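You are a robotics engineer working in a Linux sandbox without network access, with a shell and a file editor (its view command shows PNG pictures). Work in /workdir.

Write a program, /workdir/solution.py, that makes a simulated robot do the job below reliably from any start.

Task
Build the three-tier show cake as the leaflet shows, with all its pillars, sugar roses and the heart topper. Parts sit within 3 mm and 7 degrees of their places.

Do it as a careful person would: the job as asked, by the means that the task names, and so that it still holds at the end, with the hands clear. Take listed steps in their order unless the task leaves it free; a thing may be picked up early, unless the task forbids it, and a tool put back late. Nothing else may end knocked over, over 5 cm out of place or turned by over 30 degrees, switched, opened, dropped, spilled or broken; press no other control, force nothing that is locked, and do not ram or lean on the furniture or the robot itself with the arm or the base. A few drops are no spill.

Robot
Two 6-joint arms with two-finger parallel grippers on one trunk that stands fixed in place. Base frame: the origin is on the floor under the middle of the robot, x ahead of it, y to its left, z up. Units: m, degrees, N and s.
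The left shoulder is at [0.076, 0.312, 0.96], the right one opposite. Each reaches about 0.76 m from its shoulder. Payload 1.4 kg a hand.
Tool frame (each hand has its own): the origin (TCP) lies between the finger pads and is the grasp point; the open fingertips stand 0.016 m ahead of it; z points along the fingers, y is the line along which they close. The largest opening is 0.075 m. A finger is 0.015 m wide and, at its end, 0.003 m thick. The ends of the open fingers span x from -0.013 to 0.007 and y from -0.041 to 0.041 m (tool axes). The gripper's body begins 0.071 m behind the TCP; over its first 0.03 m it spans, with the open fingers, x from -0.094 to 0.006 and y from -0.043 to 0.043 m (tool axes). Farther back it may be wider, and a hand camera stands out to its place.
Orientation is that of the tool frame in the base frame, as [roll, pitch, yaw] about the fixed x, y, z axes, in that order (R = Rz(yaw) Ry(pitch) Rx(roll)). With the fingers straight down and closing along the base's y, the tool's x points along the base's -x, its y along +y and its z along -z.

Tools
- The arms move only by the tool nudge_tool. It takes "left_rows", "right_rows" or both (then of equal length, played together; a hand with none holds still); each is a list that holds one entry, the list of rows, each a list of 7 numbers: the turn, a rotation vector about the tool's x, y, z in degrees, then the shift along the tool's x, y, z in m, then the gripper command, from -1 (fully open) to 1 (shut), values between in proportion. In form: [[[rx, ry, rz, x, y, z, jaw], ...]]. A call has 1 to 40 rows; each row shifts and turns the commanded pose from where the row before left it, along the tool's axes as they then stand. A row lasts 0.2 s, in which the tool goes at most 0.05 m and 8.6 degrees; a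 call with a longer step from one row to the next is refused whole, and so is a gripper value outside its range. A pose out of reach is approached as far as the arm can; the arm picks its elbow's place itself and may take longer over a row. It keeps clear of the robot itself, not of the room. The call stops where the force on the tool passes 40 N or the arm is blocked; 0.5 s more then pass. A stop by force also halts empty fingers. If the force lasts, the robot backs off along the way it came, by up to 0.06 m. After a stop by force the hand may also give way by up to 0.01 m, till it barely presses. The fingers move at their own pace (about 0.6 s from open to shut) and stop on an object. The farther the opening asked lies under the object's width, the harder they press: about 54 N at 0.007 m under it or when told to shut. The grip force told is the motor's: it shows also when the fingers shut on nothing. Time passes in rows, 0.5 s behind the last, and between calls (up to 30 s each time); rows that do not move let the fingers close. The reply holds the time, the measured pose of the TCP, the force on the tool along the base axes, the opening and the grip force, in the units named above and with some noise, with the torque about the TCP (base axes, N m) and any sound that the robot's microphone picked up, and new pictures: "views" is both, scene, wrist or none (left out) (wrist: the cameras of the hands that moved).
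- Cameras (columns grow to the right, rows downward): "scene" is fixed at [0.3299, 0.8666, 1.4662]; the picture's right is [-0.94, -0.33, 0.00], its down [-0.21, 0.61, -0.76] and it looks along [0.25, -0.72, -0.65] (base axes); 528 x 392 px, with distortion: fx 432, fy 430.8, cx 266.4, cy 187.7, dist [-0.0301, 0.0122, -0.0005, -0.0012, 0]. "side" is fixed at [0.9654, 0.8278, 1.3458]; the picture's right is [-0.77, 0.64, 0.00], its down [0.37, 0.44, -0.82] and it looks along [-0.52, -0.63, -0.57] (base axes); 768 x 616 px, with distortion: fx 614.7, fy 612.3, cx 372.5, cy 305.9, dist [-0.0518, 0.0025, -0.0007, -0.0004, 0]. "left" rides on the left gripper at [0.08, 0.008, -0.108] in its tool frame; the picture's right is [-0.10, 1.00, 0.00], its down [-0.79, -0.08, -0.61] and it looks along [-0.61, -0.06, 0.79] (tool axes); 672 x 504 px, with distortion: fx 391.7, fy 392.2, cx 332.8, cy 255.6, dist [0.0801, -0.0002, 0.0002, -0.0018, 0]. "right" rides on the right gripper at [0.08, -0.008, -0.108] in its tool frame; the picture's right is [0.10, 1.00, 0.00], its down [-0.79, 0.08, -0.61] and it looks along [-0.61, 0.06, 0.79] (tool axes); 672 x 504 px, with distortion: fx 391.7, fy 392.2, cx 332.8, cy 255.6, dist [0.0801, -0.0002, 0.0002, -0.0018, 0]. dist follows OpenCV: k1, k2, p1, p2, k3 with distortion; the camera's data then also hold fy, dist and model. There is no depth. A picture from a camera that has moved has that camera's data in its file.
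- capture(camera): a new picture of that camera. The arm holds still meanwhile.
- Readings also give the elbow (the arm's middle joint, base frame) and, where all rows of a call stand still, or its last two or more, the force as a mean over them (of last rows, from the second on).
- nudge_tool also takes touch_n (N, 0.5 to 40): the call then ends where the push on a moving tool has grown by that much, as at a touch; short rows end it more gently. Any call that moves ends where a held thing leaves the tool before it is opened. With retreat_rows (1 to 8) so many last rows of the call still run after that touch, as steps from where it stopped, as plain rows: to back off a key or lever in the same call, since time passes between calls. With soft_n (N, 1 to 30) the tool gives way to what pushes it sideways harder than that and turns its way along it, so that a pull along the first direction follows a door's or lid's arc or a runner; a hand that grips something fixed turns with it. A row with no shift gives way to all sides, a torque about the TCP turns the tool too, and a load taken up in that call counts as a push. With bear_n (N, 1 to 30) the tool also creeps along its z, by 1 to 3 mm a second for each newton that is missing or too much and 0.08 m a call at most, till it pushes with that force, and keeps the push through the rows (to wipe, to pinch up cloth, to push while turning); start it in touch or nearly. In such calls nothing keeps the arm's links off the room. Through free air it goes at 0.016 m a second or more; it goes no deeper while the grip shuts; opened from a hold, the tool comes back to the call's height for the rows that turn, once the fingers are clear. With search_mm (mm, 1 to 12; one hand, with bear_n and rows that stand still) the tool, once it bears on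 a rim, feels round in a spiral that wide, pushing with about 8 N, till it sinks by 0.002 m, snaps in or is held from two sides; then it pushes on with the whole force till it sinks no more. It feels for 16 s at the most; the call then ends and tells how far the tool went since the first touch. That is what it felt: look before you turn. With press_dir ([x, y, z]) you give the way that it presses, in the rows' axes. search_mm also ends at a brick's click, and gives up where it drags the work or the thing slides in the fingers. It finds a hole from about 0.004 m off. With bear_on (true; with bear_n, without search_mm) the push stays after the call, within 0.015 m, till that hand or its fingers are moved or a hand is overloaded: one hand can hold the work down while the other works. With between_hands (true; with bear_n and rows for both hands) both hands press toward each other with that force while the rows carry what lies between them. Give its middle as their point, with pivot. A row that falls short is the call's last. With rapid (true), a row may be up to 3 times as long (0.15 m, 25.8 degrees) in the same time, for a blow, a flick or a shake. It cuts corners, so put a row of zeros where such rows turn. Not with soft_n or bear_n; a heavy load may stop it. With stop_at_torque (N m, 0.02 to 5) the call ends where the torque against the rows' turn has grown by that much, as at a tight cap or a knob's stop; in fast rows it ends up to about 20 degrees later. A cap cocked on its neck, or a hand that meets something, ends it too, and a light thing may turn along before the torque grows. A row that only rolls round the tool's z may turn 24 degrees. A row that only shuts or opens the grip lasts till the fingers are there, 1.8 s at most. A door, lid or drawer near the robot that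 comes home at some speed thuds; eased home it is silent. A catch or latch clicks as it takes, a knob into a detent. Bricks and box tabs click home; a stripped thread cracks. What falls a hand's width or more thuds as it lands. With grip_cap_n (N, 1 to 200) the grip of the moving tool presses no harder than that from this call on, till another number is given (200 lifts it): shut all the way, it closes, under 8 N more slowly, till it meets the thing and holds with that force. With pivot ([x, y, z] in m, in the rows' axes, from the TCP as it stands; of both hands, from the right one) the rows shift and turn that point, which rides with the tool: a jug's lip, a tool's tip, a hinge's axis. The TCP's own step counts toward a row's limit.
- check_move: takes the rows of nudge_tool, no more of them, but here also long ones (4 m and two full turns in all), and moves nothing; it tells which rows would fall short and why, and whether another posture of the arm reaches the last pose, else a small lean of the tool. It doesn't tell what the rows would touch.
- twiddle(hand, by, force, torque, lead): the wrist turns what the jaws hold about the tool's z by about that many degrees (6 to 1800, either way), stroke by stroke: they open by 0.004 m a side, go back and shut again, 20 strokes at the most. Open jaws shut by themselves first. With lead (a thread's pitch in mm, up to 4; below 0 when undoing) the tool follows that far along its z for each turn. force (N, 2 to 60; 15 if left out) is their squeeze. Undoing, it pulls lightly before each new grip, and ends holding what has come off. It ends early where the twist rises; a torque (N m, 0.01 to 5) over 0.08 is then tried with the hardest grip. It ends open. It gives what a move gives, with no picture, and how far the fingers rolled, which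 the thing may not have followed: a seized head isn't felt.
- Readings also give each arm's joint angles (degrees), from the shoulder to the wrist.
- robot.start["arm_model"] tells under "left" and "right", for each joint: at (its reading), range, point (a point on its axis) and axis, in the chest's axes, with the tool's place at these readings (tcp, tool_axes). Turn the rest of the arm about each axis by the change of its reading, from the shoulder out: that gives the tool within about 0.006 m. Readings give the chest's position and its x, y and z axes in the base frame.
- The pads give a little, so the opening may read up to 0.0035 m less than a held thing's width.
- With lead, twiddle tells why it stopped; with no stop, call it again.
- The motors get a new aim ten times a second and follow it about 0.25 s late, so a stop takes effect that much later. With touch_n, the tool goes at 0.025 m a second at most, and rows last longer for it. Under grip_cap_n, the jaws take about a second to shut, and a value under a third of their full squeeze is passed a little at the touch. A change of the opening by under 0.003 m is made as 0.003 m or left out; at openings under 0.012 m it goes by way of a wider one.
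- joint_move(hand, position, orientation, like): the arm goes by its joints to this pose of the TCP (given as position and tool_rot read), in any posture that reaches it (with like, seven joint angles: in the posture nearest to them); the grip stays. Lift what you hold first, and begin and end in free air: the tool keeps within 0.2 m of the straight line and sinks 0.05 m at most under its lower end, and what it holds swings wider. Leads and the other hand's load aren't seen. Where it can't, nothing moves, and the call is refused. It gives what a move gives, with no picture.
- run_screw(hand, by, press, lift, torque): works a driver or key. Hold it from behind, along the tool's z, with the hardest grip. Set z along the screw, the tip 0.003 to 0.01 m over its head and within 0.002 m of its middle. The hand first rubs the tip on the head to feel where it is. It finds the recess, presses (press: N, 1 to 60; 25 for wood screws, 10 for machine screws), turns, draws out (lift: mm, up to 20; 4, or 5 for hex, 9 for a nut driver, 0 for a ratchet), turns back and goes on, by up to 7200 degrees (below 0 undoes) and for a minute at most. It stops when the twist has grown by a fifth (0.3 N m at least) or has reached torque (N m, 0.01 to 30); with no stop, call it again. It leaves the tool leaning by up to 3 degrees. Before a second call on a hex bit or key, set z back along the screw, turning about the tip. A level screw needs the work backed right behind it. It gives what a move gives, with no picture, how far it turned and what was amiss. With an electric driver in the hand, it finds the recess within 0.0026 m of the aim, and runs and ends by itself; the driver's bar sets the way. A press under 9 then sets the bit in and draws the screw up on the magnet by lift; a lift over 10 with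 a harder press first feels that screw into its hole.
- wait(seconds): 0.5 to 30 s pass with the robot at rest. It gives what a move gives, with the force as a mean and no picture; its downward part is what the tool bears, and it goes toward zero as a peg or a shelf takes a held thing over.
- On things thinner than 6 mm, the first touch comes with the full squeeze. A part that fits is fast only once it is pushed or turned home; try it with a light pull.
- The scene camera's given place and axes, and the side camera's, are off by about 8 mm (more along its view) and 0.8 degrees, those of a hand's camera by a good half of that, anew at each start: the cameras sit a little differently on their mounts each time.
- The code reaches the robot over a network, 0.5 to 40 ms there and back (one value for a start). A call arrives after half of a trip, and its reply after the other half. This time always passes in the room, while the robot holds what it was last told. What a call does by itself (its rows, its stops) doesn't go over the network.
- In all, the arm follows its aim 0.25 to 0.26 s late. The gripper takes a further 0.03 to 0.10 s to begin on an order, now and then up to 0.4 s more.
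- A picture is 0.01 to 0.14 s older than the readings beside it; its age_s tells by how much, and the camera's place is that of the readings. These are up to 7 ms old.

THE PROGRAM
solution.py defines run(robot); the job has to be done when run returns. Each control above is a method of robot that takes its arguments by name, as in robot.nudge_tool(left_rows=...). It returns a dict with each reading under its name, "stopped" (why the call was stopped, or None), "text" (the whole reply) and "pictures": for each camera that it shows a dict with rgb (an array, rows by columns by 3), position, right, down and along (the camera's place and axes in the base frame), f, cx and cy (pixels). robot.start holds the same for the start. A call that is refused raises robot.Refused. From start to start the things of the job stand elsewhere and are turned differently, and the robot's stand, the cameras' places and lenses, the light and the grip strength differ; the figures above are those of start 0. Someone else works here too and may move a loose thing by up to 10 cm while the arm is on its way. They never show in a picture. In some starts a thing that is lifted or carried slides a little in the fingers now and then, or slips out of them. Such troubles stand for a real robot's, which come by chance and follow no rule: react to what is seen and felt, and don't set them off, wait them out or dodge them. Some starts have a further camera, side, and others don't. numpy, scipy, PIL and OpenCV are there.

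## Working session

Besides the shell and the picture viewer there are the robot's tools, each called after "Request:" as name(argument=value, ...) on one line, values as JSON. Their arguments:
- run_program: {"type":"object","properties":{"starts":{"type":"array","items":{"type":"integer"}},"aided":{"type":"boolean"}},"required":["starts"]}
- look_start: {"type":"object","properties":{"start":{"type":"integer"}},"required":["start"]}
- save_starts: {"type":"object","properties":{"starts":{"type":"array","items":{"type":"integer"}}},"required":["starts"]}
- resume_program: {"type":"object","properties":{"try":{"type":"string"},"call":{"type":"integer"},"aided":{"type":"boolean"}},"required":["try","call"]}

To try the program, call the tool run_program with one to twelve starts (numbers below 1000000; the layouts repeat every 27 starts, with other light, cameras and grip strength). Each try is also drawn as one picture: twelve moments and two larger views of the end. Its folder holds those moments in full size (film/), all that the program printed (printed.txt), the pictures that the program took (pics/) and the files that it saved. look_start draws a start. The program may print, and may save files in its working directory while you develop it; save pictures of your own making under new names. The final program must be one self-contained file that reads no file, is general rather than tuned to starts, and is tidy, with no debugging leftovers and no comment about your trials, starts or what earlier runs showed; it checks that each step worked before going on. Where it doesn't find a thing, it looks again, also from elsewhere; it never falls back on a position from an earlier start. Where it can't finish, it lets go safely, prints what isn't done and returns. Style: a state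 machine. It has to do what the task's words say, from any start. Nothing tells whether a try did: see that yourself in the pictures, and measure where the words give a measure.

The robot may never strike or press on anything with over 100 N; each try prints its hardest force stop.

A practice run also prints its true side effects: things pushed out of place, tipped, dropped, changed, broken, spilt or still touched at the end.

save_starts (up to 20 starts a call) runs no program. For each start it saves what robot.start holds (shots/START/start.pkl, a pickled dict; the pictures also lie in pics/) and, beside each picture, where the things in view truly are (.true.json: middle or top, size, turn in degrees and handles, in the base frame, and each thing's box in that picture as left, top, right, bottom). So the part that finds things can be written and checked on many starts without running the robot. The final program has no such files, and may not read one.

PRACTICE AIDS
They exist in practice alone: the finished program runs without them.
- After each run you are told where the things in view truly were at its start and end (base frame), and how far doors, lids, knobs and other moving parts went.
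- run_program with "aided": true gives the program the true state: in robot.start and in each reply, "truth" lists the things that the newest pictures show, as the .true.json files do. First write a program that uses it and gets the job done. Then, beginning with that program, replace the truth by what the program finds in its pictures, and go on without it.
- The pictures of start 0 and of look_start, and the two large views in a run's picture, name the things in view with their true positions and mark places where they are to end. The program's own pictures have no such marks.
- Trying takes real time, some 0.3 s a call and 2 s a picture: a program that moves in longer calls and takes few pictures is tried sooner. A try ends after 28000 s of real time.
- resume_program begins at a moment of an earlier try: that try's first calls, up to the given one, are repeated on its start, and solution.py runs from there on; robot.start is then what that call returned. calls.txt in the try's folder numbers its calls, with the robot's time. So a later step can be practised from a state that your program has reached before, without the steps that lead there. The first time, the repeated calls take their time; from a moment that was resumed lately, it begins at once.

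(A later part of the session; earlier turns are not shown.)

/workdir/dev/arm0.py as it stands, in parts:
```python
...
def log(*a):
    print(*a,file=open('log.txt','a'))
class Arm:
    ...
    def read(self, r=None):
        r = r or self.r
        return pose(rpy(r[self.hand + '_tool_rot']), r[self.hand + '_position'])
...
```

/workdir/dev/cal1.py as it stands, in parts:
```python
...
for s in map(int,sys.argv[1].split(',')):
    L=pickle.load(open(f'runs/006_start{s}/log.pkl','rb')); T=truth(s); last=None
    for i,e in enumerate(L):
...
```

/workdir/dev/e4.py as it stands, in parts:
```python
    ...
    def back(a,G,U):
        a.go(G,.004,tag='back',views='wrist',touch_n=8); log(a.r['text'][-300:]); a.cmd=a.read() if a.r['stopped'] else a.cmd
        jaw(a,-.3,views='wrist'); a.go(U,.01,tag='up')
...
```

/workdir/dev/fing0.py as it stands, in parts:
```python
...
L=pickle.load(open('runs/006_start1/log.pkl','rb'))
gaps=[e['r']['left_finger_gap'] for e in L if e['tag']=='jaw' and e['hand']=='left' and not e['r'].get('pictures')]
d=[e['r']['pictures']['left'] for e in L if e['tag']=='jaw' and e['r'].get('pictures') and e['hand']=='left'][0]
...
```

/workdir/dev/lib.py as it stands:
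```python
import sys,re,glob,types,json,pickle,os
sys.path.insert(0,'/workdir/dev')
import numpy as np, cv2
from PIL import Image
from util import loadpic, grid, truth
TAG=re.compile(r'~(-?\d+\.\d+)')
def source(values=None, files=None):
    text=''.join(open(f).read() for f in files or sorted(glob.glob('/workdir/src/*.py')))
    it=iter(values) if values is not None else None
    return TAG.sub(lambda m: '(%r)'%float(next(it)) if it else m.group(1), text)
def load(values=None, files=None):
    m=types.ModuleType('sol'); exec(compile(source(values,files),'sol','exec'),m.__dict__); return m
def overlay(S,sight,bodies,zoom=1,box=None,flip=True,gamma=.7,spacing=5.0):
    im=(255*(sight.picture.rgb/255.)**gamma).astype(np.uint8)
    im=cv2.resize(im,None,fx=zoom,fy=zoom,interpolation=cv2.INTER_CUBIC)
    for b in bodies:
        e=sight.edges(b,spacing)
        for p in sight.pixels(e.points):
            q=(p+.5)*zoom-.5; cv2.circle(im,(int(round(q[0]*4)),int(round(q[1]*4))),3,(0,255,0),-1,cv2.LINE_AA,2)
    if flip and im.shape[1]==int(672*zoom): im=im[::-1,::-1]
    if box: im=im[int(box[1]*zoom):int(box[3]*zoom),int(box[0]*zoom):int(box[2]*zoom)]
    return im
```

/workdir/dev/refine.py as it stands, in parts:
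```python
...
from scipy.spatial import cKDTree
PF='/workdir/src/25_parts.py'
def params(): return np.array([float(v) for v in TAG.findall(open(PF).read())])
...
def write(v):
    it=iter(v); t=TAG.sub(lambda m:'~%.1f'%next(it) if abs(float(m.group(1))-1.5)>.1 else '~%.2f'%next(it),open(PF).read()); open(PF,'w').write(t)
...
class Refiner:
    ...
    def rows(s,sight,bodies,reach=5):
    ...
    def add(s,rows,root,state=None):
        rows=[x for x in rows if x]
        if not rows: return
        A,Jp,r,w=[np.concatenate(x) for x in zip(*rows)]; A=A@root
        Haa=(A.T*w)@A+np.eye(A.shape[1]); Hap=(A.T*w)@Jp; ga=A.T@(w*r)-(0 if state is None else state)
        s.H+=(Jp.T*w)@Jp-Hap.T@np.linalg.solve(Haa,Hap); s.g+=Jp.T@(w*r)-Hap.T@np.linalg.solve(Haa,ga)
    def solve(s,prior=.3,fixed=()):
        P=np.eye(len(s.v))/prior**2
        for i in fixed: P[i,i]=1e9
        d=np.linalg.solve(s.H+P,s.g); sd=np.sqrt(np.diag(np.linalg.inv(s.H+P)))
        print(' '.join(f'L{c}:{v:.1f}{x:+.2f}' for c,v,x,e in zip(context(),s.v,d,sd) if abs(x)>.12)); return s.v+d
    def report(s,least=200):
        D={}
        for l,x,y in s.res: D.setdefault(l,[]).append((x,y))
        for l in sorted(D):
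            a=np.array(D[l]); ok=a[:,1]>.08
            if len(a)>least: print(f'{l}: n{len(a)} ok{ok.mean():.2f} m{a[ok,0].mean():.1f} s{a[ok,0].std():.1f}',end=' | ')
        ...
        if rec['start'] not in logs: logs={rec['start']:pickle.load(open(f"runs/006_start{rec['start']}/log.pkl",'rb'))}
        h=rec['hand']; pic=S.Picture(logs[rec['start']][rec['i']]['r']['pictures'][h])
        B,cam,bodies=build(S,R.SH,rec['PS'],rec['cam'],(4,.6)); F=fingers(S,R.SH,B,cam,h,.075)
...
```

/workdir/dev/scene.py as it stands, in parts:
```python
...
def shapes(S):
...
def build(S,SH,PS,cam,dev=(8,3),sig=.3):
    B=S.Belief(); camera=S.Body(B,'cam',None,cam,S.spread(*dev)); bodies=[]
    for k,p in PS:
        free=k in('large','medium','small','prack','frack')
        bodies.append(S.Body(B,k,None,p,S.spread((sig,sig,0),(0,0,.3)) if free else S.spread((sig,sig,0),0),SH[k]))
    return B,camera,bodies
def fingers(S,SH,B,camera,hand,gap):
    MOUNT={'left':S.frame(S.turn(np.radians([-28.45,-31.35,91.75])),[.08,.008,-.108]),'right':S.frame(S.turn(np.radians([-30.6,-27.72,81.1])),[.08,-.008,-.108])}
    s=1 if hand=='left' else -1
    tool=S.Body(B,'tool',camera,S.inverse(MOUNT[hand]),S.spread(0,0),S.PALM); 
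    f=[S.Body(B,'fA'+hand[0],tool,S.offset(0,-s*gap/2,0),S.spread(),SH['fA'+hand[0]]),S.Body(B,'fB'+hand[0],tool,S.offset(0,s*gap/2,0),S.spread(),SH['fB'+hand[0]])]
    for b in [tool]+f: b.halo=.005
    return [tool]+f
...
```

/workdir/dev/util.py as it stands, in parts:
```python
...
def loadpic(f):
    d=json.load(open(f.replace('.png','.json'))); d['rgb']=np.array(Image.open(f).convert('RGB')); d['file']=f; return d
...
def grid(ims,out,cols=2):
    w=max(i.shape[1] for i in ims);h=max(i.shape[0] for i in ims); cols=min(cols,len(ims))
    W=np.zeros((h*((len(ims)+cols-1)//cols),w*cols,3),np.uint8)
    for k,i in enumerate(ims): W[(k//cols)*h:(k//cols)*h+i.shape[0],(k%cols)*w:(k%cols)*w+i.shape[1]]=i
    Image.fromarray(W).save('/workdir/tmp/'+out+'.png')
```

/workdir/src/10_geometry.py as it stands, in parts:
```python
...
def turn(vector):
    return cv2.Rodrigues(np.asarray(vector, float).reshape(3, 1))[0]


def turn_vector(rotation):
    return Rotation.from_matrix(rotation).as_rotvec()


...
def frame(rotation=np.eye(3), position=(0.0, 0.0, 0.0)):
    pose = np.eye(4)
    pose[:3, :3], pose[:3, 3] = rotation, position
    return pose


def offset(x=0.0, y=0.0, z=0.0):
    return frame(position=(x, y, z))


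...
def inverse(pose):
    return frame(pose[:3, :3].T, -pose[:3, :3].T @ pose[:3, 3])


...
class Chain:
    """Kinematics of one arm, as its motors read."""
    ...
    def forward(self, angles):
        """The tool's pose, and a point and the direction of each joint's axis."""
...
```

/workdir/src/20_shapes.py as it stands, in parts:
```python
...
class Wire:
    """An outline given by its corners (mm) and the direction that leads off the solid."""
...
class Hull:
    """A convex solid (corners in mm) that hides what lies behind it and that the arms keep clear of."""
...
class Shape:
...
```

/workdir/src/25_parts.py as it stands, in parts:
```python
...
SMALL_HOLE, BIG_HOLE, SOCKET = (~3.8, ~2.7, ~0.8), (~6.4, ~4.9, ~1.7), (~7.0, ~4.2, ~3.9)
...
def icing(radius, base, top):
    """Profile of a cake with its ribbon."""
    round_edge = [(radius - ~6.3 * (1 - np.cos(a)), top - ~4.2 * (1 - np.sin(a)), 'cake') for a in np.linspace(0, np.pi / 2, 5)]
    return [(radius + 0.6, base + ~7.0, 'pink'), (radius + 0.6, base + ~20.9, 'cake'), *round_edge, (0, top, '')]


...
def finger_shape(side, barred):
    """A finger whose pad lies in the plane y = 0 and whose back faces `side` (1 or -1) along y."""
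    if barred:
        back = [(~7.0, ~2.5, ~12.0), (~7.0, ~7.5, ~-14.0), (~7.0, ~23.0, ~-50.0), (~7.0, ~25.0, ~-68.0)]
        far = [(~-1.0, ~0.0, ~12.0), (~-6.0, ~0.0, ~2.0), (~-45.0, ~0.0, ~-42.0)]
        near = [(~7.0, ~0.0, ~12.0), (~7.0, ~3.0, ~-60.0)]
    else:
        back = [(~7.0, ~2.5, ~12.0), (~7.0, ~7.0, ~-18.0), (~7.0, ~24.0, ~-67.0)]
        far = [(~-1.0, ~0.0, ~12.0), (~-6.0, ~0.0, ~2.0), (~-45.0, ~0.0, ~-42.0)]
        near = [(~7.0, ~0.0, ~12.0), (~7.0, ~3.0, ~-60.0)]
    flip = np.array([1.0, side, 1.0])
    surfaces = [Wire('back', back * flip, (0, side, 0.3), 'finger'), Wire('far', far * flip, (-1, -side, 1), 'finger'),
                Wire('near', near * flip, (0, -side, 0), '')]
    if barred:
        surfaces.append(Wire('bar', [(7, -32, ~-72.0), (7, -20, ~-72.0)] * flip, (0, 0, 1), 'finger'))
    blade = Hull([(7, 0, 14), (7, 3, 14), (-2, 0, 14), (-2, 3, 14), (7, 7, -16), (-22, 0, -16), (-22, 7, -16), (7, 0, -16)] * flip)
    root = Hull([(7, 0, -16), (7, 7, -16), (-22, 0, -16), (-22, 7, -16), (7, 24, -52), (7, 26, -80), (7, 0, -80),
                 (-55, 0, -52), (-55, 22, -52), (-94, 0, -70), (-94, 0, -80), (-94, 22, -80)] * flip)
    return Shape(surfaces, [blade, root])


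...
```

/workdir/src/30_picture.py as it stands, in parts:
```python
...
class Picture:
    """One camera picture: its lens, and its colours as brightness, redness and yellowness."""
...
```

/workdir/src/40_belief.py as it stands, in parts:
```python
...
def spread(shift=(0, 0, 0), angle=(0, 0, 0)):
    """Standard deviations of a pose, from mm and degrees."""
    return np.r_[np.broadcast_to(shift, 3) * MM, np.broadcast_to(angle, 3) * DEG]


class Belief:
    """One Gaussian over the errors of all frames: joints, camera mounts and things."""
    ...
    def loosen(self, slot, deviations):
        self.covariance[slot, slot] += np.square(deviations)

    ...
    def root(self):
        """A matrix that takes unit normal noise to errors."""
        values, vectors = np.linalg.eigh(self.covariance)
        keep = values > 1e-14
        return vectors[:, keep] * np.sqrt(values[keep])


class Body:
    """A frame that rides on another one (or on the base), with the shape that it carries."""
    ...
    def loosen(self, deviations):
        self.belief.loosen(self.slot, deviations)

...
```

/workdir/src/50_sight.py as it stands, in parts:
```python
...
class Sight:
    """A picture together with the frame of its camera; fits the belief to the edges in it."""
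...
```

View /workdir/tmp/a.png

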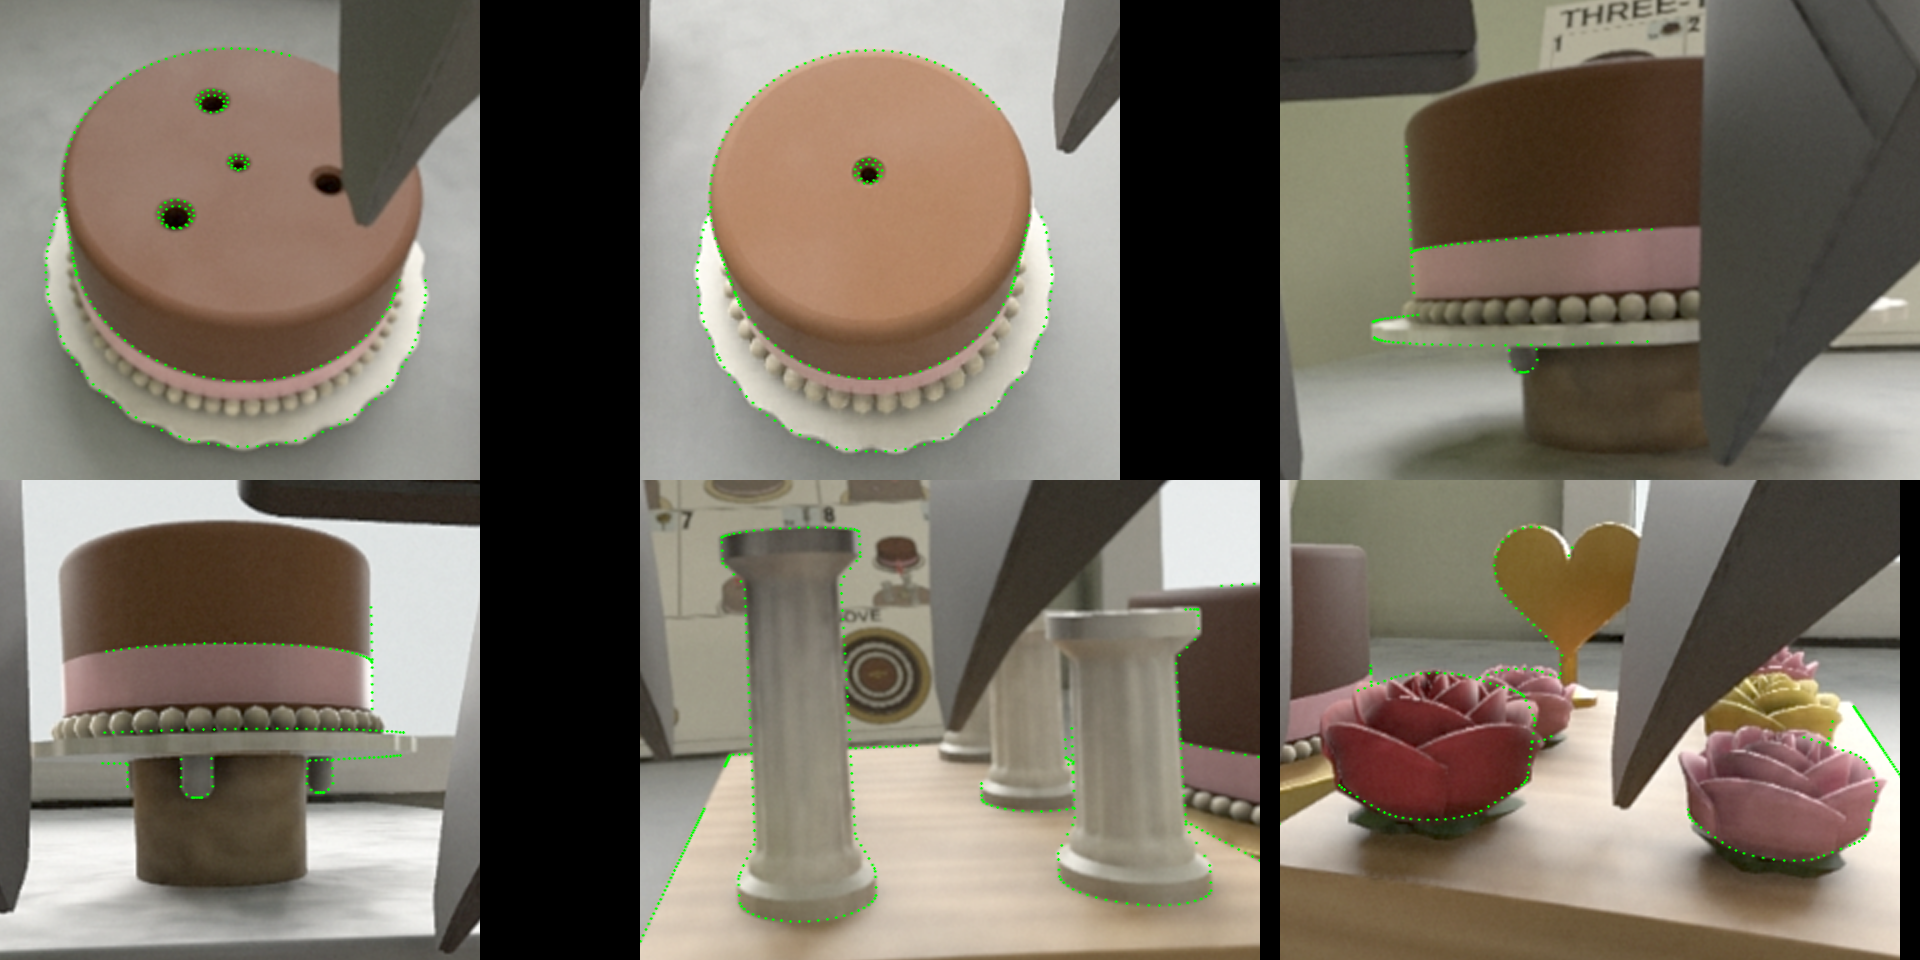

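```bash
cd /workdir && python3 - <<'E'
import re
s=open('src/25_parts.py').read()
s=re.sub(r"SMALL_HOLE, BIG_HOLE, SOCKET = .*","SMALL_HOLE, BIG_HOLE, SOCKET = (4.5, 2.6, 1.9), (7.1, 5.1, 1.9), (7.3, 4.2, 3.2)",s)
s=s.replace("return [(radius + 0.6, base + ~7.0, 'pink')","return [(radius + 0.6, base + 4, 'cake'), (radius + 0.6, base + ~7.0, 'pink')")
open('src/25_parts.py','w').write(s)
E
cat > dev/refine2.py <<'E'
from refine import *
for it in range(int(sys.argv[1])):
    R=Refiner(); S=R.S; recs=sum([pickle.load(open(f,'rb')) for f in glob.glob('tmp/cal1_?,*.pkl')],[]); logs={}
    recs=[r for r in recs[it::4] if r['a']>.8]+pickle.load(open('tmp/cal2.pkl','rb'))
    for rec in recs:
        h=rec['hand']
        if 'file' in rec: pic=S.Picture(loadpic(rec['file']))
        else:
            if rec['start'] not in logs: logs={rec['start']:pickle.load(open(f"runs/006_start{rec['start']}/log.pkl",'rb'))}
            pic=S.Picture(logs[rec['start']][rec['i']]['r']['pictures'][h])
        B,cam,bodies=build(S,R.SH,rec['PS'],rec['cam'],(4,.6),.5); F=fingers(S,R.SH,B,cam,h,.055 if '007' in rec.get('file','') else .075)
        for f in F: f.halo=.007
        sight=S.Sight(pic,cam,bodies+F); vis=[b for b in bodies if b.name!='riser']; root=B.root()
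        sight.fit(vis,True); R.add([R.rows(sight,vis)],root)
    write(R.solve(1.0))
E
cat > dev/refine3.py <<'E'
from refine import *
def mount_search(S,sight,tool,F,rng):
    base=tool.value.copy(); score=None
    return
def groups():
    for s in range(6):
        L=pickle.load(open(f'runs/006_start{s}/log.pkl','rb'))
        for h in('left','right'):
            g=[]
            for e in L:
                if e['hand']!=h: continue
                if not e['r'].get('pictures'): gap=e['r'][h+'_finger_gap']
                elif e['tag']=='jaw': g.append((e['r']['pictures'][h],gap))
                elif len(g)<2: g.append((e['r']['pictures'][h],gap))
            yield s,h,g[:5]
prev=pickle.load(open('tmp/mounts.pkl','rb')) if os.path.exists('tmp/mounts.pkl') else {}
for it in range(int(sys.argv[1])):
    R=Refiner(); S=R.S; ims=[]; txt=''
    for s,h,g in groups():
        B=S.Belief(); k=1 if h=='left' else -1
        M={'left':S.frame(S.turn(np.radians([-28.45,-31.35,91.75])),[.08,.008,-.108]),'right':S.frame(S.turn(np.radians([-30.6,-27.72,81.1])),[.08,-.008,-.108])}[h]
        cam=S.Body(B,'cam',None,M,S.spread((3,3,6),.5)); root=B.root()
        fa=S.Body(B,'fA'+h[0],None,np.eye(4),S.spread(),R.SH['fA'+h[0]]); fb=S.Body(B,'fB'+h[0],None,np.eye(4),S.spread(),R.SH['fB'+h[0]]); root=B.root()
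        def at(p,gap):
            fa.value=S.offset(0,-k*gap/2,0); fb.value=S.offset(0,k*gap/2,0); return S.Sight(S.Picture(p),cam,[fa,fb])
        if (s,h) in prev: cam.value=prev[s,h].copy()
        for p,gap in g:
            r=at(p,gap).fit([fa,fb]); B.loosen(cam.slot,S.spread(.7,.1))
        prev[s,h]=cam.value.copy(); D=S.inverse(M)@cam.value; tw=np.r_[D[:3,3],S.turn_vector(D[:3,:3])]
        state=np.linalg.lstsq(root[:6],tw,rcond=None)[0]
        R.add([R.rows(at(p,gap),[fa,fb],7) for p,gap in g],root,state)
        txt+=f'{s}{h[0]} {(tw[:3]*1e3).round(1)} {np.degrees(tw[3:]).round(1)} {[round(v[1],2) for v in r.values()]}\n'
        if s in(0,1,2): ims.append(overlay(S,at(*g[2+s%3]),[fa,fb],box=(0,0,672,350)))
    write(R.solve(3.0))
print(txt); R.report(); grid(ims,'a',2); pickle.dump(prev,open('tmp/mounts.pkl','wb'))
E
python3 dev/refine2.py 3; python3 dev/refine3.py 4 | sed 's/np.float64//g'
```

```text
L8:80.8+0.20 L8:67.1+0.59 L8:56.8-0.23 L8:44.3+0.16 L10:45.9+0.13 L11:33.6+0.29 L18:6.3+0.24 L18:4.2+0.13 L19:7.0-0.15 L19:20.9+0.13 L38:4.7+0.37 L39:-9.3-0.59 L62:8.1+0.30 L63:4.2-0.53 L75:7.5+0.32 L75:2.6+0.16 L75:13.1+0.22 L75:13.3+0.12 L75:11.8+0.30 L75:16.1-0.34 L75:5.0-0.27 L75:18.6+0.60 L85:5.3+0.26 L87:8.7+0.18 L87:1.9-0.21 L87:2.3+0.15 L87:5.4-0.73
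L8:81.0+0.16 L8:67.7+0.22 L18:6.5+0.23 L19:21.0+0.13 L28:12.8-0.14 L39:4.2-0.13 L39:-9.9+0.35 L62:3.6+0.17 L62:10.6-0.23 L62:5.8-0.14 L62:8.4+0.33 L63:3.7-0.16 L75:13.3+0.13 L75:12.1+0.22 L75:15.8-0.21 L75:4.7-0.13 L85:5.6-0.38 L87:4.7-0.96
L8:56.7-0.16 L18:4.3-0.14 L19:7.0-0.26 L19:21.1-0.18 L28:12.7+0.16 L38:5.0+0.22 L39:-9.6-0.13 L62:3.8-0.20 L62:5.7-0.15 L62:9.5+0.27 L63:3.5-0.15 L75:7.8+0.22 L75:13.4-0.17 L75:12.3+0.14 L75:15.6-0.22 L85:5.2+0.21 L87:1.8-0.19
L96:7.0-1.18 L96:2.5+1.28 L96:12.0+0.24 L96:7.0+1.43 L96:7.5+0.52 L96:-14.0-2.16 L96:7.0-0.20 L96:23.0-0.54 L96:-50.0+2.18 L96:7.0-1.56 L96:25.0-0.35 L97:-1.0+2.47 L97:12.0-1.23 L97:-6.0-5.10 L97:0.0+0.80 L97:2.0-2.55 L97:-45.0-2.91 L97:0.0-1.07 L97:-42.0+2.58 L98:0.0+0.43 L98:7.0-2.11 L98:3.0-0.21 L100:2.5-0.22 L100:7.0-0.19 L100:7.0+0.23 L100:-18.0+2.63 L100:24.0+2.88 L100:-67.0+0.99 L101:-1.0+1.17 L101:0.0-0.35 L101:12.0-0.59 L101:-6.0-0.80 L101:0.0-0.76 L101:2.0+5.18 L101:-45.0-3.59 L101:0.0+0.93 L101:-42.0+3.18 L102:7.0+0.28 L102:0.0-1.12 L102:7.0+0.23 L102:3.0+0.83 L107:-72.0+3.87 L107:-72.0+4.10
L96:5.8+0.57 L96:3.8-0.12 L96:8.4-0.73 L96:-16.2+0.66 L96:6.8+0.12 L96:22.5-0.30 L96:-47.8+0.19 L96:5.4-2.73 L96:24.6+0.57 L96:-68.0+0.25 L97:1.5-1.66 L97:0.1+0.15 L97:10.8+1.84 L97:-11.1-8.33 L97:0.8+0.17 L97:-0.6-3.71 L97:-47.9-2.16 L97:-1.1-0.49 L97:-39.4+2.07 L98:7.0+0.45 L98:4.9-2.45 L98:2.8+0.38 L100:6.9-0.23 L100:6.8-0.13 L100:7.2-0.16 L100:-15.4+1.30 L100:26.9+0.86 L100:-66.0+0.33 L101:0.2-1.36 L101:11.4+2.28 L101:-6.8-1.52 L101:7.2+1.59 L101:-48.6-1.24 L101:0.9+0.46 L101:-38.8+1.14 L102:-1.1-0.43 L102:7.2-0.15 L107:-68.1+1.70 L107:-67.9+1.64
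L96:7.7-0.48 L96:8.1-0.17 L96:-15.5+1.35 L96:2.7-2.86 L96:25.2+1.24 L96:-67.7+0.79 L97:-0.2-1.62 L97:12.6+1.85 L97:-19.4-7.13 L97:1.0-0.18 L97:-4.3-5.56 L97:-50.1-2.52 L97:-37.3+2.35 L98:7.5+0.41 L98:0.4-0.37 L98:2.4+0.23 L98:3.2+0.39 L100:6.7-0.18 L100:2.3+0.35 L100:6.7-0.27 L100:-14.1+1.15 L100:7.1-0.19 L100:27.8+0.45 L100:-65.7+0.18 L101:-1.2-0.73 L101:-0.4+0.14 L101:13.7+1.04 L101:-8.3-1.06 L101:-0.8+0.23 L101:8.8+0.26 L101:-49.8-0.61 L101:1.4+0.13 L101:-37.7+0.55 L102:7.3-0.14 L102:-1.5+0.16 L102:3.8-0.26 L107:-66.4+0.92 L107:-66.3+0.94
L96:6.5-0.36 L96:3.6+0.21 L96:7.2-0.26 L96:-14.2+0.65 L96:6.9-0.24 L96:22.3+0.39 L96:-47.5-0.31 L96:-0.2-2.80 L96:26.4+1.47 L96:-66.9+1.34 L97:-1.8-0.71 L97:14.4+0.72 L97:-26.5-3.52 L97:0.8+0.36 L97:-9.9-3.59 L97:-52.6-3.17 L97:-34.9+3.31 L98:7.9-0.33 L98:2.6+1.53 L98:3.6+0.41 L100:6.5-0.30 L100:6.4-0.23 L100:-12.9+0.46 L100:6.9-0.37 L100:28.3+0.14 L101:-1.9-0.60 L101:14.7+0.81 L101:-9.4-1.71 L101:9.1-1.02 L101:-50.4-0.31 L101:-37.2+0.51 L102:7.2-0.27 L102:3.5-0.43 L107:-65.5+0.39 L107:-65.4+0.40
0l [-2.9  4.1  0.2] [0.2 0.6 0. ] [(0.62), (0.61)]
0r [-0.9  1.5  2.4] [ 0.3 -0.7  0.2] [(0.76), (0.84)]
1l [ 1.1 -2.5  6.8] [-0.3  1.  -0.3] [(0.74), (0.89)]
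1r [  3.3  -0.1 -10.1] [0.1 0.1 0.3] [(0.7), (0.71)]
2l [-0.4  3.5  1.3] [-0.1  0.9 -0.7] [(0.72), (0.9)]
2r [ 0.7 -3.4  1.1] [-0.1 -0.5  0.5] [(0.75), (0.9)]
3l [ 0.2  5.2 -1.5] [ 0.2  0.5 -0.6] [(0.83), (0.9)]
3r [ 2.   1.6 -9.9] [-0.2 -0.1  0.5] [(0.69), (0.85)]
4l [-2.6  1.5 -0.1] [ 0.6  0.6 -0.3] [(0.85), (0.8)]
4r [-0.2 -2.4 -3.4] [0.1 0.  0.4] [(0.72), (0.89)]
5l [-2.1 -3.4 -6.9] [ 0.   0.3 -0.2] [(0.73), (0.89)]
5r [-0.7 -1.9 -2.2] [-0.4 -0.2  0.5] [(0.76), (0.86)]

fAl back: n955 ok0.93 m-0.3 s0.6 | fAl far: n813 ok0.95 m0.6 s0.4 | fAl near: n854 ok0.68 m0.6 s0.9 | fAr back: n938 ok0.91 m-0.3 s0.5 | fAr far: n795 ok0.96 m0.4 s0.5 | fAr near: n829 ok0.65 m0.4 s0.8 | fBl back: n913 ok0.88 m0.4 s0.6 | fBl far: n703 ok0.50 m-0.9 s0.8 | fBl near: n787 ok0.55 m-0.3 s0.9 | fBr back: n895 ok0.90 m0.1 s0.7 | fBr far: n675 ok0.52 m-0.5 s0.9 | fBr near: n783 ok0.57 m-0.3 s0.9 | 
```

View /workdir/tmp/a.png

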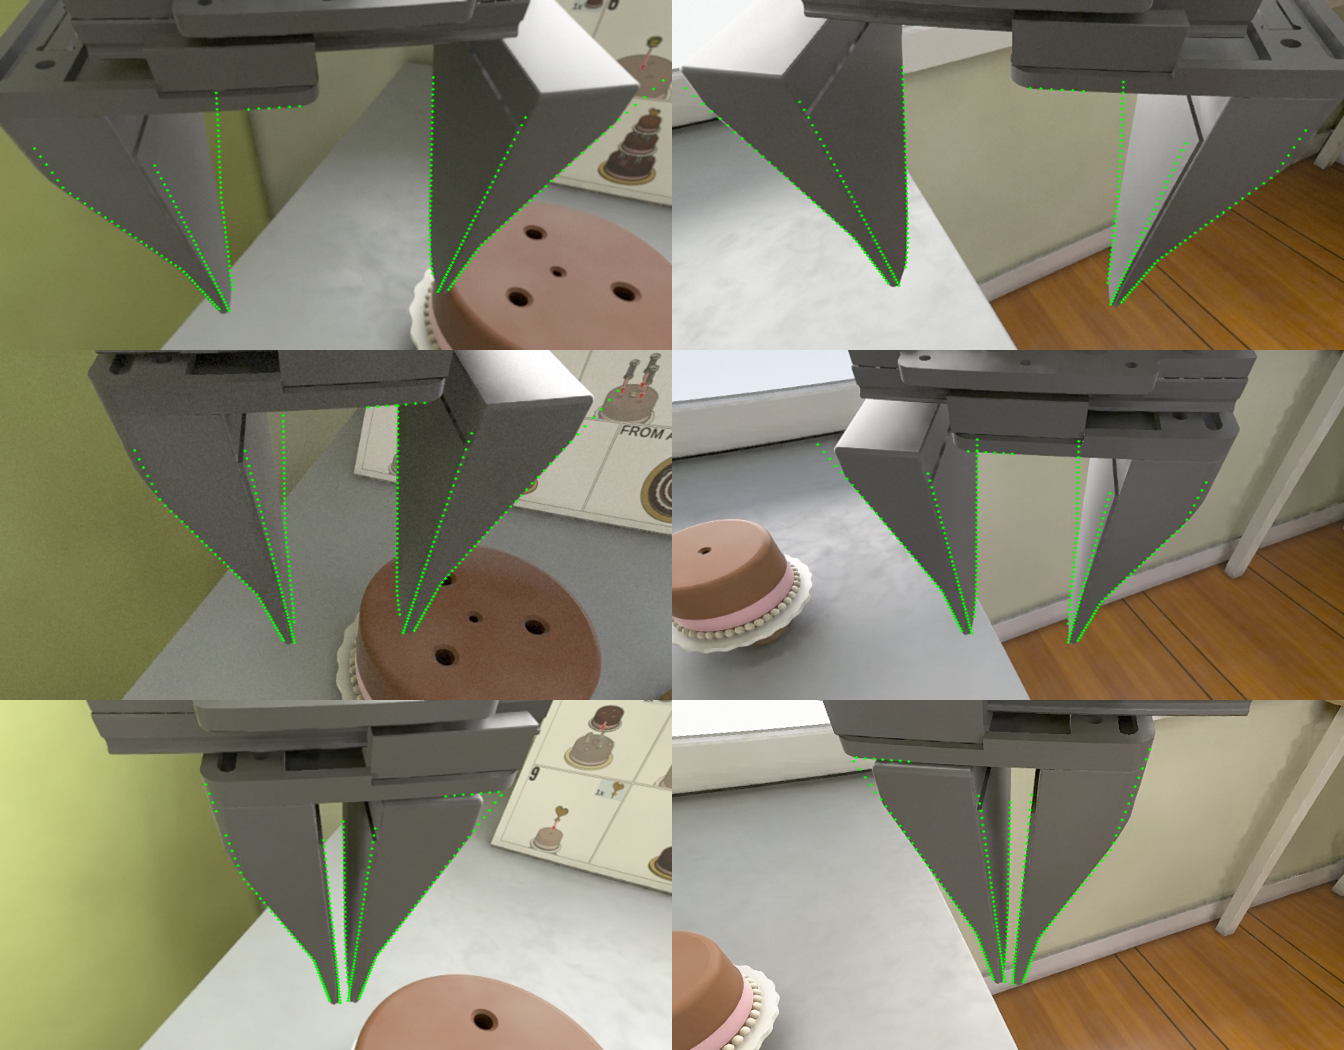

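```bash
cd /workdir && python3 - <<'E'
s=open('src/25_parts.py').read()
a=s.index("    if barred:\n        back"); b=s.index("    blade = Hull")
s=s[:a]+'''    back = [(~6.2, ~3.3, ~12.0), (~6.7, ~7.4, ~-14.0), (~7.0, ~22.5, ~-49.0), (~7.0, ~24.5, ~-62.0)]
    far = [(~-3.0, ~0.0, ~12.0), (~-9.0, ~0.0, ~4.0), (~-45.0, ~2.0, ~-36.0)]
    flip = np.array([1.0, side, 1.0])
    surfaces = [Wire('back', back * flip, (0, side, 0.3), 'finger'), Wire('far', far * flip, (-1, -side, 1), 'finger'),
                Wire('tip', [(6, 0.7, ~14.5), (6, 2.5, ~14.5)] * flip, (0, 0, 1), 'finger')]
    if barred:
        surfaces.append(Wire('bar', [(7, -20, ~-65.5), (7, -3, ~-65.5)] * flip, (0, 0, 1), 'finger'))
'''+s[b:]
open('src/25_parts.py','w').write(s)
E
python3 dev/refine3.py 6 | sed 's/np.float64//g' | tail -n 16; grep -A7 "^    back" src/25_parts.py
```

```text
L95:2.8+0.12 L95:25.8-0.13
L95:2.9+0.19
0l [-2.1  3.8  1.9] [0.2 0.  0.4] [(0.92), (1.0)]
0r [-1.6  1.2  4.1] [ 0.2 -0.2 -0.1] [(0.89), (0.98)]
1l [ 2.2 -2.8  8.5] [-0.3  0.3  0.1] [(0.91), (0.95)]
1r [ 2.6 -0.6 -8.9] [-0.1  0.5  0. ] [(0.92), (0.98)]
2l [0.5 3.1 3. ] [-0.1  0.4 -0.3] [(0.92), (1.0)]
2r [-0.4 -3.6  2.6] [-0.1  0.1  0.1] [(0.93), (1.0)]
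3l [1.  5.  0.4] [ 0.2 -0.1 -0.2] [(0.91), (0.93)]
3r [ 2.4  1.1 -8.5] [-0.4 -0.1  0.3] [(0.92), (1.0)]
4l [-1.6  1.   1.7] [0.5 0.  0.1] [(0.92), (1.0)]
4r [-0.9 -2.7 -2.2] [0.  0.5 0.1] [(0.92), (1.0)]
5l [-1.5 -3.7 -5.4] [-0.  -0.1  0.1] [(0.92), (0.98)]
5r [-1.8 -2.2 -1. ] [-0.4  0.4  0.1] [(0.92), (0.95)]

fAl back: n908 ok0.89 m0.1 s0.4 | fAl far: n683 ok0.97 m0.1 s0.3 | fAr back: n886 ok0.90 m0.1 s0.4 | fAr far: n662 ok0.97 m-0.1 s0.3 | fBl back: n931 ok0.99 m0.1 s0.5 | fBl far: n543 ok0.95 m0.0 s0.4 | fBr back: n910 ok0.99 m0.1 s0.6 | fBr far: n519 ok0.97 m0.0 s0.4 |     back = [(~5.6, ~3.4, ~12.0), (~5.9, ~7.5, ~-12.1), (~5.8, ~23.6, ~-50.3), (~3.1, ~25.6, ~-61.5)]
    far = [(~-5.2, ~-0.0, ~14.4), (~-18.1, ~0.1, ~1.2), (~-48.7, ~2.2, ~-32.7)]
    flip = np.array([1.0, side, 1.0])
    surfaces = [Wire('back', back * flip, (0, side, 0.3), 'finger'), Wire('far', far * flip, (-1, -side, 1), 'finger'),
                Wire('tip', [(6, 0.7, ~14.3), (6, 2.5, ~14.7)] * flip, (0, 0, 1), 'finger')]
    if barred:
        surfaces.append(Wire('bar', [(7, -20, ~-64.5), (7, -3, ~-64.5)] * flip, (0, 0, 1), 'finger'))
    blade = Hull([(7, 0, 14), (7, 3, 14), (-2, 0, 14), (-2, 3, 14), (7, 7, -16), (-22, 0, -16), (-22, 7, -16), (7, 0, -16)] * flip)
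```

View /workdir/tmp/a.png

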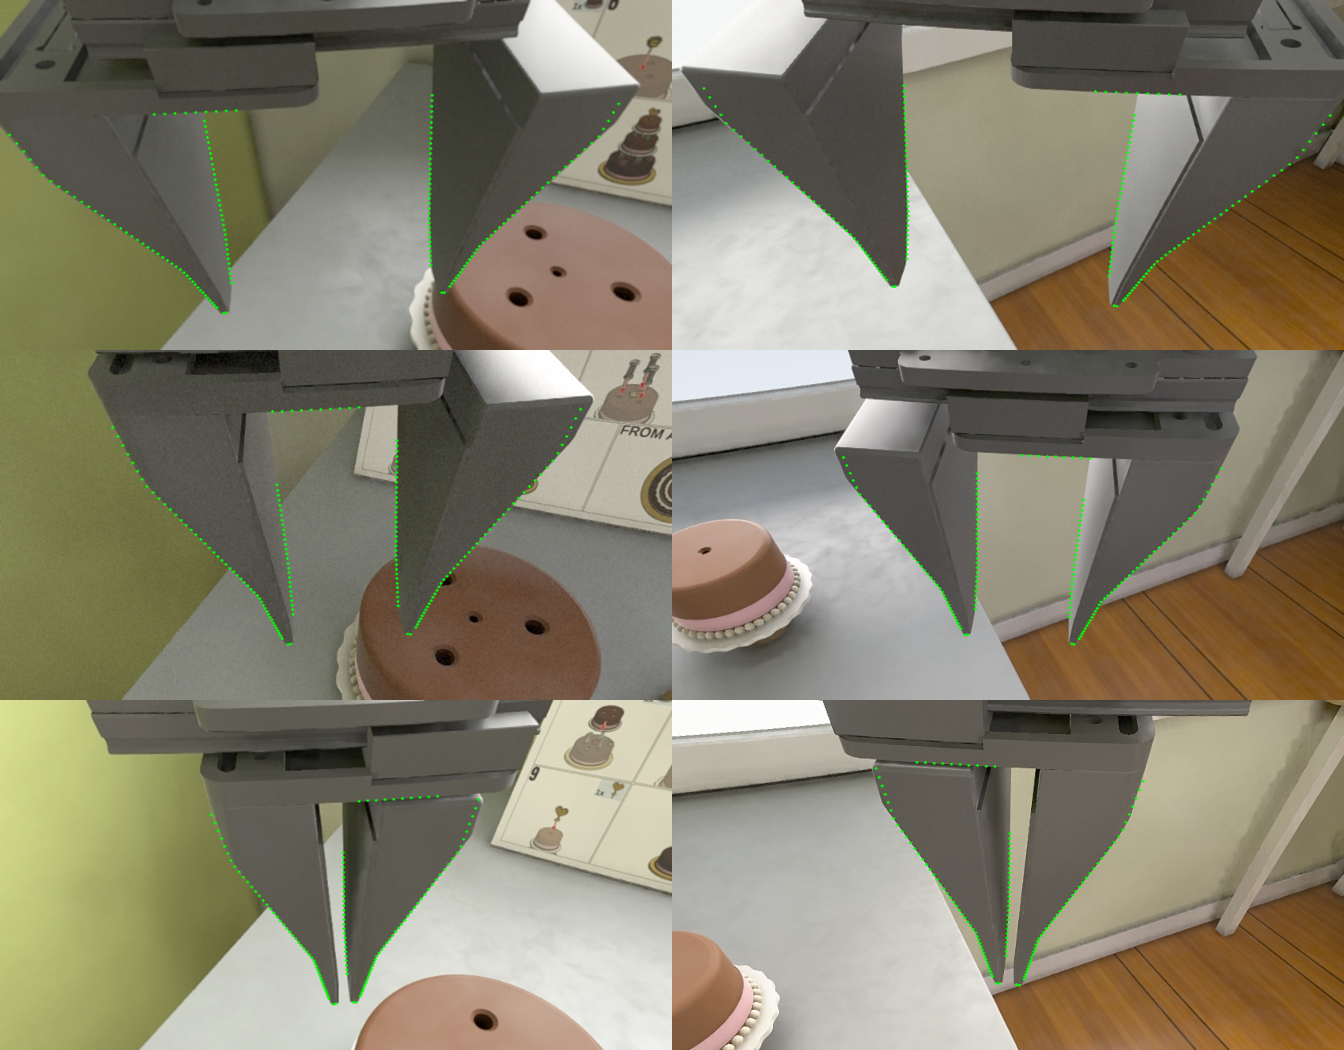

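```bash
cd /workdir && python3 - <<'E'
s=open('src/25_parts.py').read()
s=s.replace("Wire('back', back * flip,","Wire('back', back[:3 + barred] * flip,")
a=s.index("    blade = Hull"); b=s.index("    return Shape(surfaces, [blade, root])")
s=s[:a]+'''    waist = [(7, 0, -12), (7, 7.5, -12), (-30, 0, -12), (-30, 7.5, -12)]
    blade = Hull((waist + [(6, 0, 15.5), (6, 3, 15.5), (-6, 0, 15.5), (-6, 3, 15.5)]) * flip)
    root = Hull((waist + [(7, 24, -50), (7, 27, -65), (7, 27, -80), (7, 2, -80), (-64, 2, -50), (-64, 22, -50),
                          (-94, 2, -70), (-94, 22, -70), (-94, 2, -80), (-94, 22, -80)]) * flip)
'''+s[b:]
open('src/25_parts.py','w').write(s)
E
cat > dev/mount80.py <<'E'
from scene import *
S=load(); SH=shapes(S); D={'left':[],'right':[]}
for s in range(40):
  for h in D:
    B=S.Belief(); k=1 if h=='left' else -1
    M={'left':S.frame(S.turn(np.radians([-28.45,-31.35,91.75])),[.08,.008,-.108]),'right':S.frame(S.turn(np.radians([-30.6,-27.72,81.1])),[.08,-.008,-.108])}[h]
    cam=S.Body(B,'cam',None,M,S.spread((3,3,6),.4))
    fa=S.Body(B,'fA',None,S.offset(0,-k*.0375,0),S.spread(),SH['fA'+h[0]]); fb=S.Body(B,'fB',None,S.offset(0,k*.0375,0),S.spread(),SH['fB'+h[0]])
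    sight=S.Sight(S.Picture(loadpic(f'shots/{s}/pics/000_{h}.png')),cam,[fa,fb]); r=sight.fit([fa,fb])
    E=S.inverse(M)@cam.value; D[h].append([*(cam.value[:3,3]-M[:3,3])*1e3,*E[:3,3]*1e3,*np.degrees(S.turn_vector(E[:3,:3])),min(v[1] for v in r.values())])
for h in D:
    a=np.array(D[h]); ok=a[:,-1]>.8; print(h,ok.sum(),np.sort(a[:,-1])[:8].round(2),'\n',a[ok].mean(0).round(2),'\n',a[ok].std(0).round(2))
E
python3 dev/mount80.py; (python3 dev/cal1.py 0,1,2 & python3 dev/cal1.py 3,4,5; wait)
```

```text
left 40 [0.82 0.89 0.9  0.92 0.92 0.92 0.94 0.94] 
 [-0.88  0.09 -0.33  0.18  0.89  0.27 -0.05 -0.03  0.02  0.96] 
 [3.9  2.39 4.08 2.41 2.6  5.   0.19 0.14 0.21 0.03]
right 40 [0.83 0.88 0.92 0.94 0.94 0.94 0.94 0.94] 
 [ 0.06 -0.56  0.31 -0.56 -0.28  0.18 -0.12  0.08  0.05  0.96] 
 [3.61 2.37 4.2  2.35 2.86 4.75 0.21 0.17 0.2  0.03]
```

```bash
cd /workdir && cat > dev/armerr.py <<'E'
from scene import *
from scipy.spatial.transform import Rotation
np.set_printoptions(precision=2,suppress=True,linewidth=170)
S=load(); recs=sum([pickle.load(open(f,'rb')) for f in sorted(glob.glob('tmp/cal1_?,*.pkl'))],[]); mounts=pickle.load(open('tmp/mounts.pkl','rb'))
data={}
for r in recs:
    if r['a']<.8 or r['n']<200: continue
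    s,h=r['start'],r['hand']; st=pickle.load(open(f'runs/006_start{s}/start.pkl','rb')); ch=S.Chain(st,h)
    q=np.radians(r['reading'][h+'_joint angles'])[ch.JOINTS]
    M={'left':S.frame(S.turn(np.radians([-28.45,-31.35,91.75])),[.08,.008,-.108]),'right':S.frame(S.turn(np.radians([-30.6,-27.72,81.1])),[.08,-.008,-.108])}[h]
    Tr=r['read']@S.inverse(M); Tt=r['cam']@S.inverse(mounts[s,h]); T,P,A=ch.forward(q)
    # equivalent joint error
    q2=ch.solve(T@S.inverse(Tr)@Tt,q) ; 
    J=np.vstack([np.cross(A,T[:3,3]-P).T,A.T]); e=np.r_[Tt[:3,3]-Tr[:3,3],S.turn_vector(Tt[:3,:3]@Tr[:3,:3].T)]
    qc=ch.solve(r['cmd'],q)
    # gravity torques of point masses
    ms=[(P[2],1.0),(P[3],.5),(P[4],.4),(T[:3,3]-T[:3,2]*.1-T[:3,0]*.04,.7)]; first=[2,3,4,6]
    tau=np.array([sum(np.cross(c-P[i],[0,0,-9.8*m])@A[i] for (c,m),f in zip(ms,first) if i<f) for i in range(6)])
    data.setdefault((s,h),[]).append(dict(q=q,J=J,e=e,tau=tau,dq=None if q2 is None else q2-q,lag=None if qc is None else qc-q,i=r['i'],T=T))
pickle.dump(data,open('tmp/armerr.pkl','wb'))
for k,v in data.items():
    e=np.array([d['e'] for d in v]); dq=np.degrees([d['dq'] for d in v if d['dq'] is not None])
    print(k,len(v),'pos',e[:,:3].mean(0)*1e3,e[:,:3].std(0)*1e3,'dq',dq.mean(0),dq.std(0))
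for d in data[1,'left']: print(np.degrees(d['q']).round(),np.degrees(d['dq']),np.degrees(d['lag']),d['tau'][1:])
E
python3 dev/armerr.py
```

```text
(0, 'left') 15 pos [-0.76 -0.92  0.5 ] [1.06 1.07 0.94] dq [ 0.47 -1.27  2.34 -1.8   1.68  3.39] [0.15 0.56 1.09 0.64 0.13 0.14]
(0, 'right') 15 pos [-2.28 -3.07 -2.5 ] [2.08 2.6  2.92] dq [-1.16 -1.01  2.24 -1.01 -1.88  4.56] [0.21 0.26 0.74 0.43 0.34 0.14]
(1, 'left') 15 pos [ 0.83  7.02 -9.69] [2.15 6.17 3.09] dq [-0.91  3.78 -4.98  5.24 -0.68 -1.74] [0.69 1.13 2.48 1.41 0.3  0.75]
(1, 'right') 14 pos [-2.09 -4.25 -3.44] [0.84 1.45 1.08] dq [-0.66  0.02  0.35  0.62 -1.01  0.74] [0.11 0.15 0.34 0.26 0.2  0.14]
(2, 'left') 11 pos [-1.61  3.36 -2.67] [1.38 2.13 1.29] dq [-0.52  0.11  0.24  0.55 -0.47  1.7 ] [0.19 0.35 0.69 0.41 0.25 0.2 ]
(2, 'right') 16 pos [-1.05 -0.12 -1.3 ] [0.63 0.98 0.81] dq [ 0.35 -0.44  1.09 -0.71  1.08  0.74] [0.19 0.42 0.8  0.51 0.41 0.13]
(3, 'left') 16 pos [-3.06 -3.36  4.62] [2.36 1.97 1.55] dq [ 0.46 -3.83  6.07 -5.29 -0.59 -2.77] [0.44 1.33 2.72 1.59 0.39 0.31]
(3, 'right') 14 pos [-1.43  2.68  0.85] [0.88 1.06 1.28] dq [ 0.89 -0.8   1.32 -1.29  1.66 -0.3 ] [0.15 0.41 0.74 0.53 0.25 0.12]
(4, 'left') 16 pos [-3.46 -3.52  3.95] [1.49 3.75 2.6 ] dq [ 0.57 -3.97  6.53 -5.88  0.12 -0.46] [0.67 1.58 3.1  1.75 0.51 0.45]
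(4, 'right') 14 pos [-1.76 -0.42  1.07] [1.83 2.03 1.65] dq [-0.38 -1.29  2.14 -1.65 -0.37  4.94] [0.15 0.16 0.39 0.32 0.25 0.15]
(5, 'left') 13 pos [ 0.53  1.67 -3.61] [1.41 3.02 0.96] dq [-0.16  1.4  -1.87  1.72 -0.5  -2.97] [0.29 0.77 1.55 0.77 0.19 0.43]
(5, 'right') 14 pos [-2.06 -3.26 -4.29] [0.96 2.59 1.74] dq [-0.39  0.36  0.14  0.74 -0.24  1.24] [0.15 0.18 0.54 0.39 0.25 0.21]
[ 13.  26.  97.  24.  66. -26.] [-0.9   3.57 -4.54  5.55 -0.54 -1.84] [ 0.06  0.13  0.39 -0.32 -0.19  0.03] [ 7.43  4.53  0.78  0.14 -0.  ]
[ 21.  20. 106.  15.  83.  -8.] [-1.25  3.34 -3.63  4.75 -1.02 -2.02] [ 0.1  -0.14 -0.07 -0.16  0.14  0.03] [ 6.84  4.53  0.88  0.04 -0.  ]
[ 40.  22. 102.  21. 112.  27.] [-1.77  2.67 -2.49  3.46 -1.16 -2.71] [ 0.28  0.6  -0.81  0.78  0.5   0.28] [ 7.03  4.51  0.81 -0.13  0.  ]
[ -2.  17.  94.  53.  77. -64.] [ 0.05  3.44 -3.78  4.25 -0.22 -0.79] [-0.16 -0.5  -0.3   0.32 -0.52 -0.1 ] [6.4  4.43 0.5  0.07 0.  ]
[ 26.  21. 104.  15.  95.  -5.] [-1.41  3.05 -3.44  4.55 -1.19 -2.16] [ 0.26  0.17  0.36 -0.54  0.41  0.01] [ 7.    4.57  0.9  -0.03  0.  ]
[ 28.  22. 103.  16.  91.   7.] [-1.51  3.12 -3.49  4.71 -0.9  -2.33] [ 0.05  0.35 -0.3   0.29 -0.45  0.33] [ 7.1   4.56  0.88 -0.   -0.  ]
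[-14.  50.  50.  69.  98.  34.] [ 0.34  5.1  -8.6   7.37 -0.51 -0.17] [ 0.08  0.56 -0.68  0.81 -0.24 -0.01] [ 9.46  4.31  0.36 -0.05  0.  ]
[25. 47. 46. 68. 92. -5.] [-1.    4.96 -7.61  6.71 -0.41 -1.73] [ 0.23 -0.77  0.75 -0.52 -0.22 -0.2 ] [ 9.31  4.42  0.53 -0.02  0.  ]
[ 28.  18. 106.  21.  91.  85.] [-1.23  3.04 -2.94  4.03 -0.77 -2.21] [ 0.36 -0.54  0.29 -0.35  0.    0.07] [ 6.66  4.53  0.84  0.02 -0.02]
[ 43.  46.  63.  48. 117.  39.] [-1.46  3.24 -4.21  4.61 -0.7  -2.39] [ 0.17  0.83 -1.19  0.97  0.33 -0.17] [ 9.36  4.56  0.61 -0.17  0.  ]
[ 19.  33.  69.  65. 106.  89.] [-0.62  3.93 -5.12  5.01 -0.54 -1.83] [-0.16 -0.52 -0.12  0.42 -0.33  0.16] [ 8.07  4.39  0.44 -0.1  -0.01]
[ 34.  32.  84.  35. 107.  29.] [-1.41  3.14 -3.77  4.57 -0.89 -2.21] [ 0.03 -0.19 -0.07 -0.26 -0.13 -0.32] [ 8.18  4.58  0.71 -0.1  -0.  ]
[ 40.  50.  54.  57. 118.   7.] [-1.44  3.69 -5.06  5.08 -0.52 -2.15] [ 0.08  0.52 -0.38  0.51  0.23 -0.22] [ 9.61  4.49  0.54 -0.2   0.01]
[ 12.  51.  43.  66.  70. -55.] [ -0.56   7.2  -12.1    9.16  -0.21  -1.31] [-0.19  0.65 -1.88  1.23 -0.49 -0.48] [9.7  4.45 0.56 0.13 0.  ]
[-11.  27.  76.  64. 106.  28.] [ 0.55  3.19 -3.99  4.72 -0.57 -0.22] [-0.03 -0.28  0.14 -0.19  0.38  0.23] [ 7.43  4.35  0.39 -0.11  0.  ]
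```

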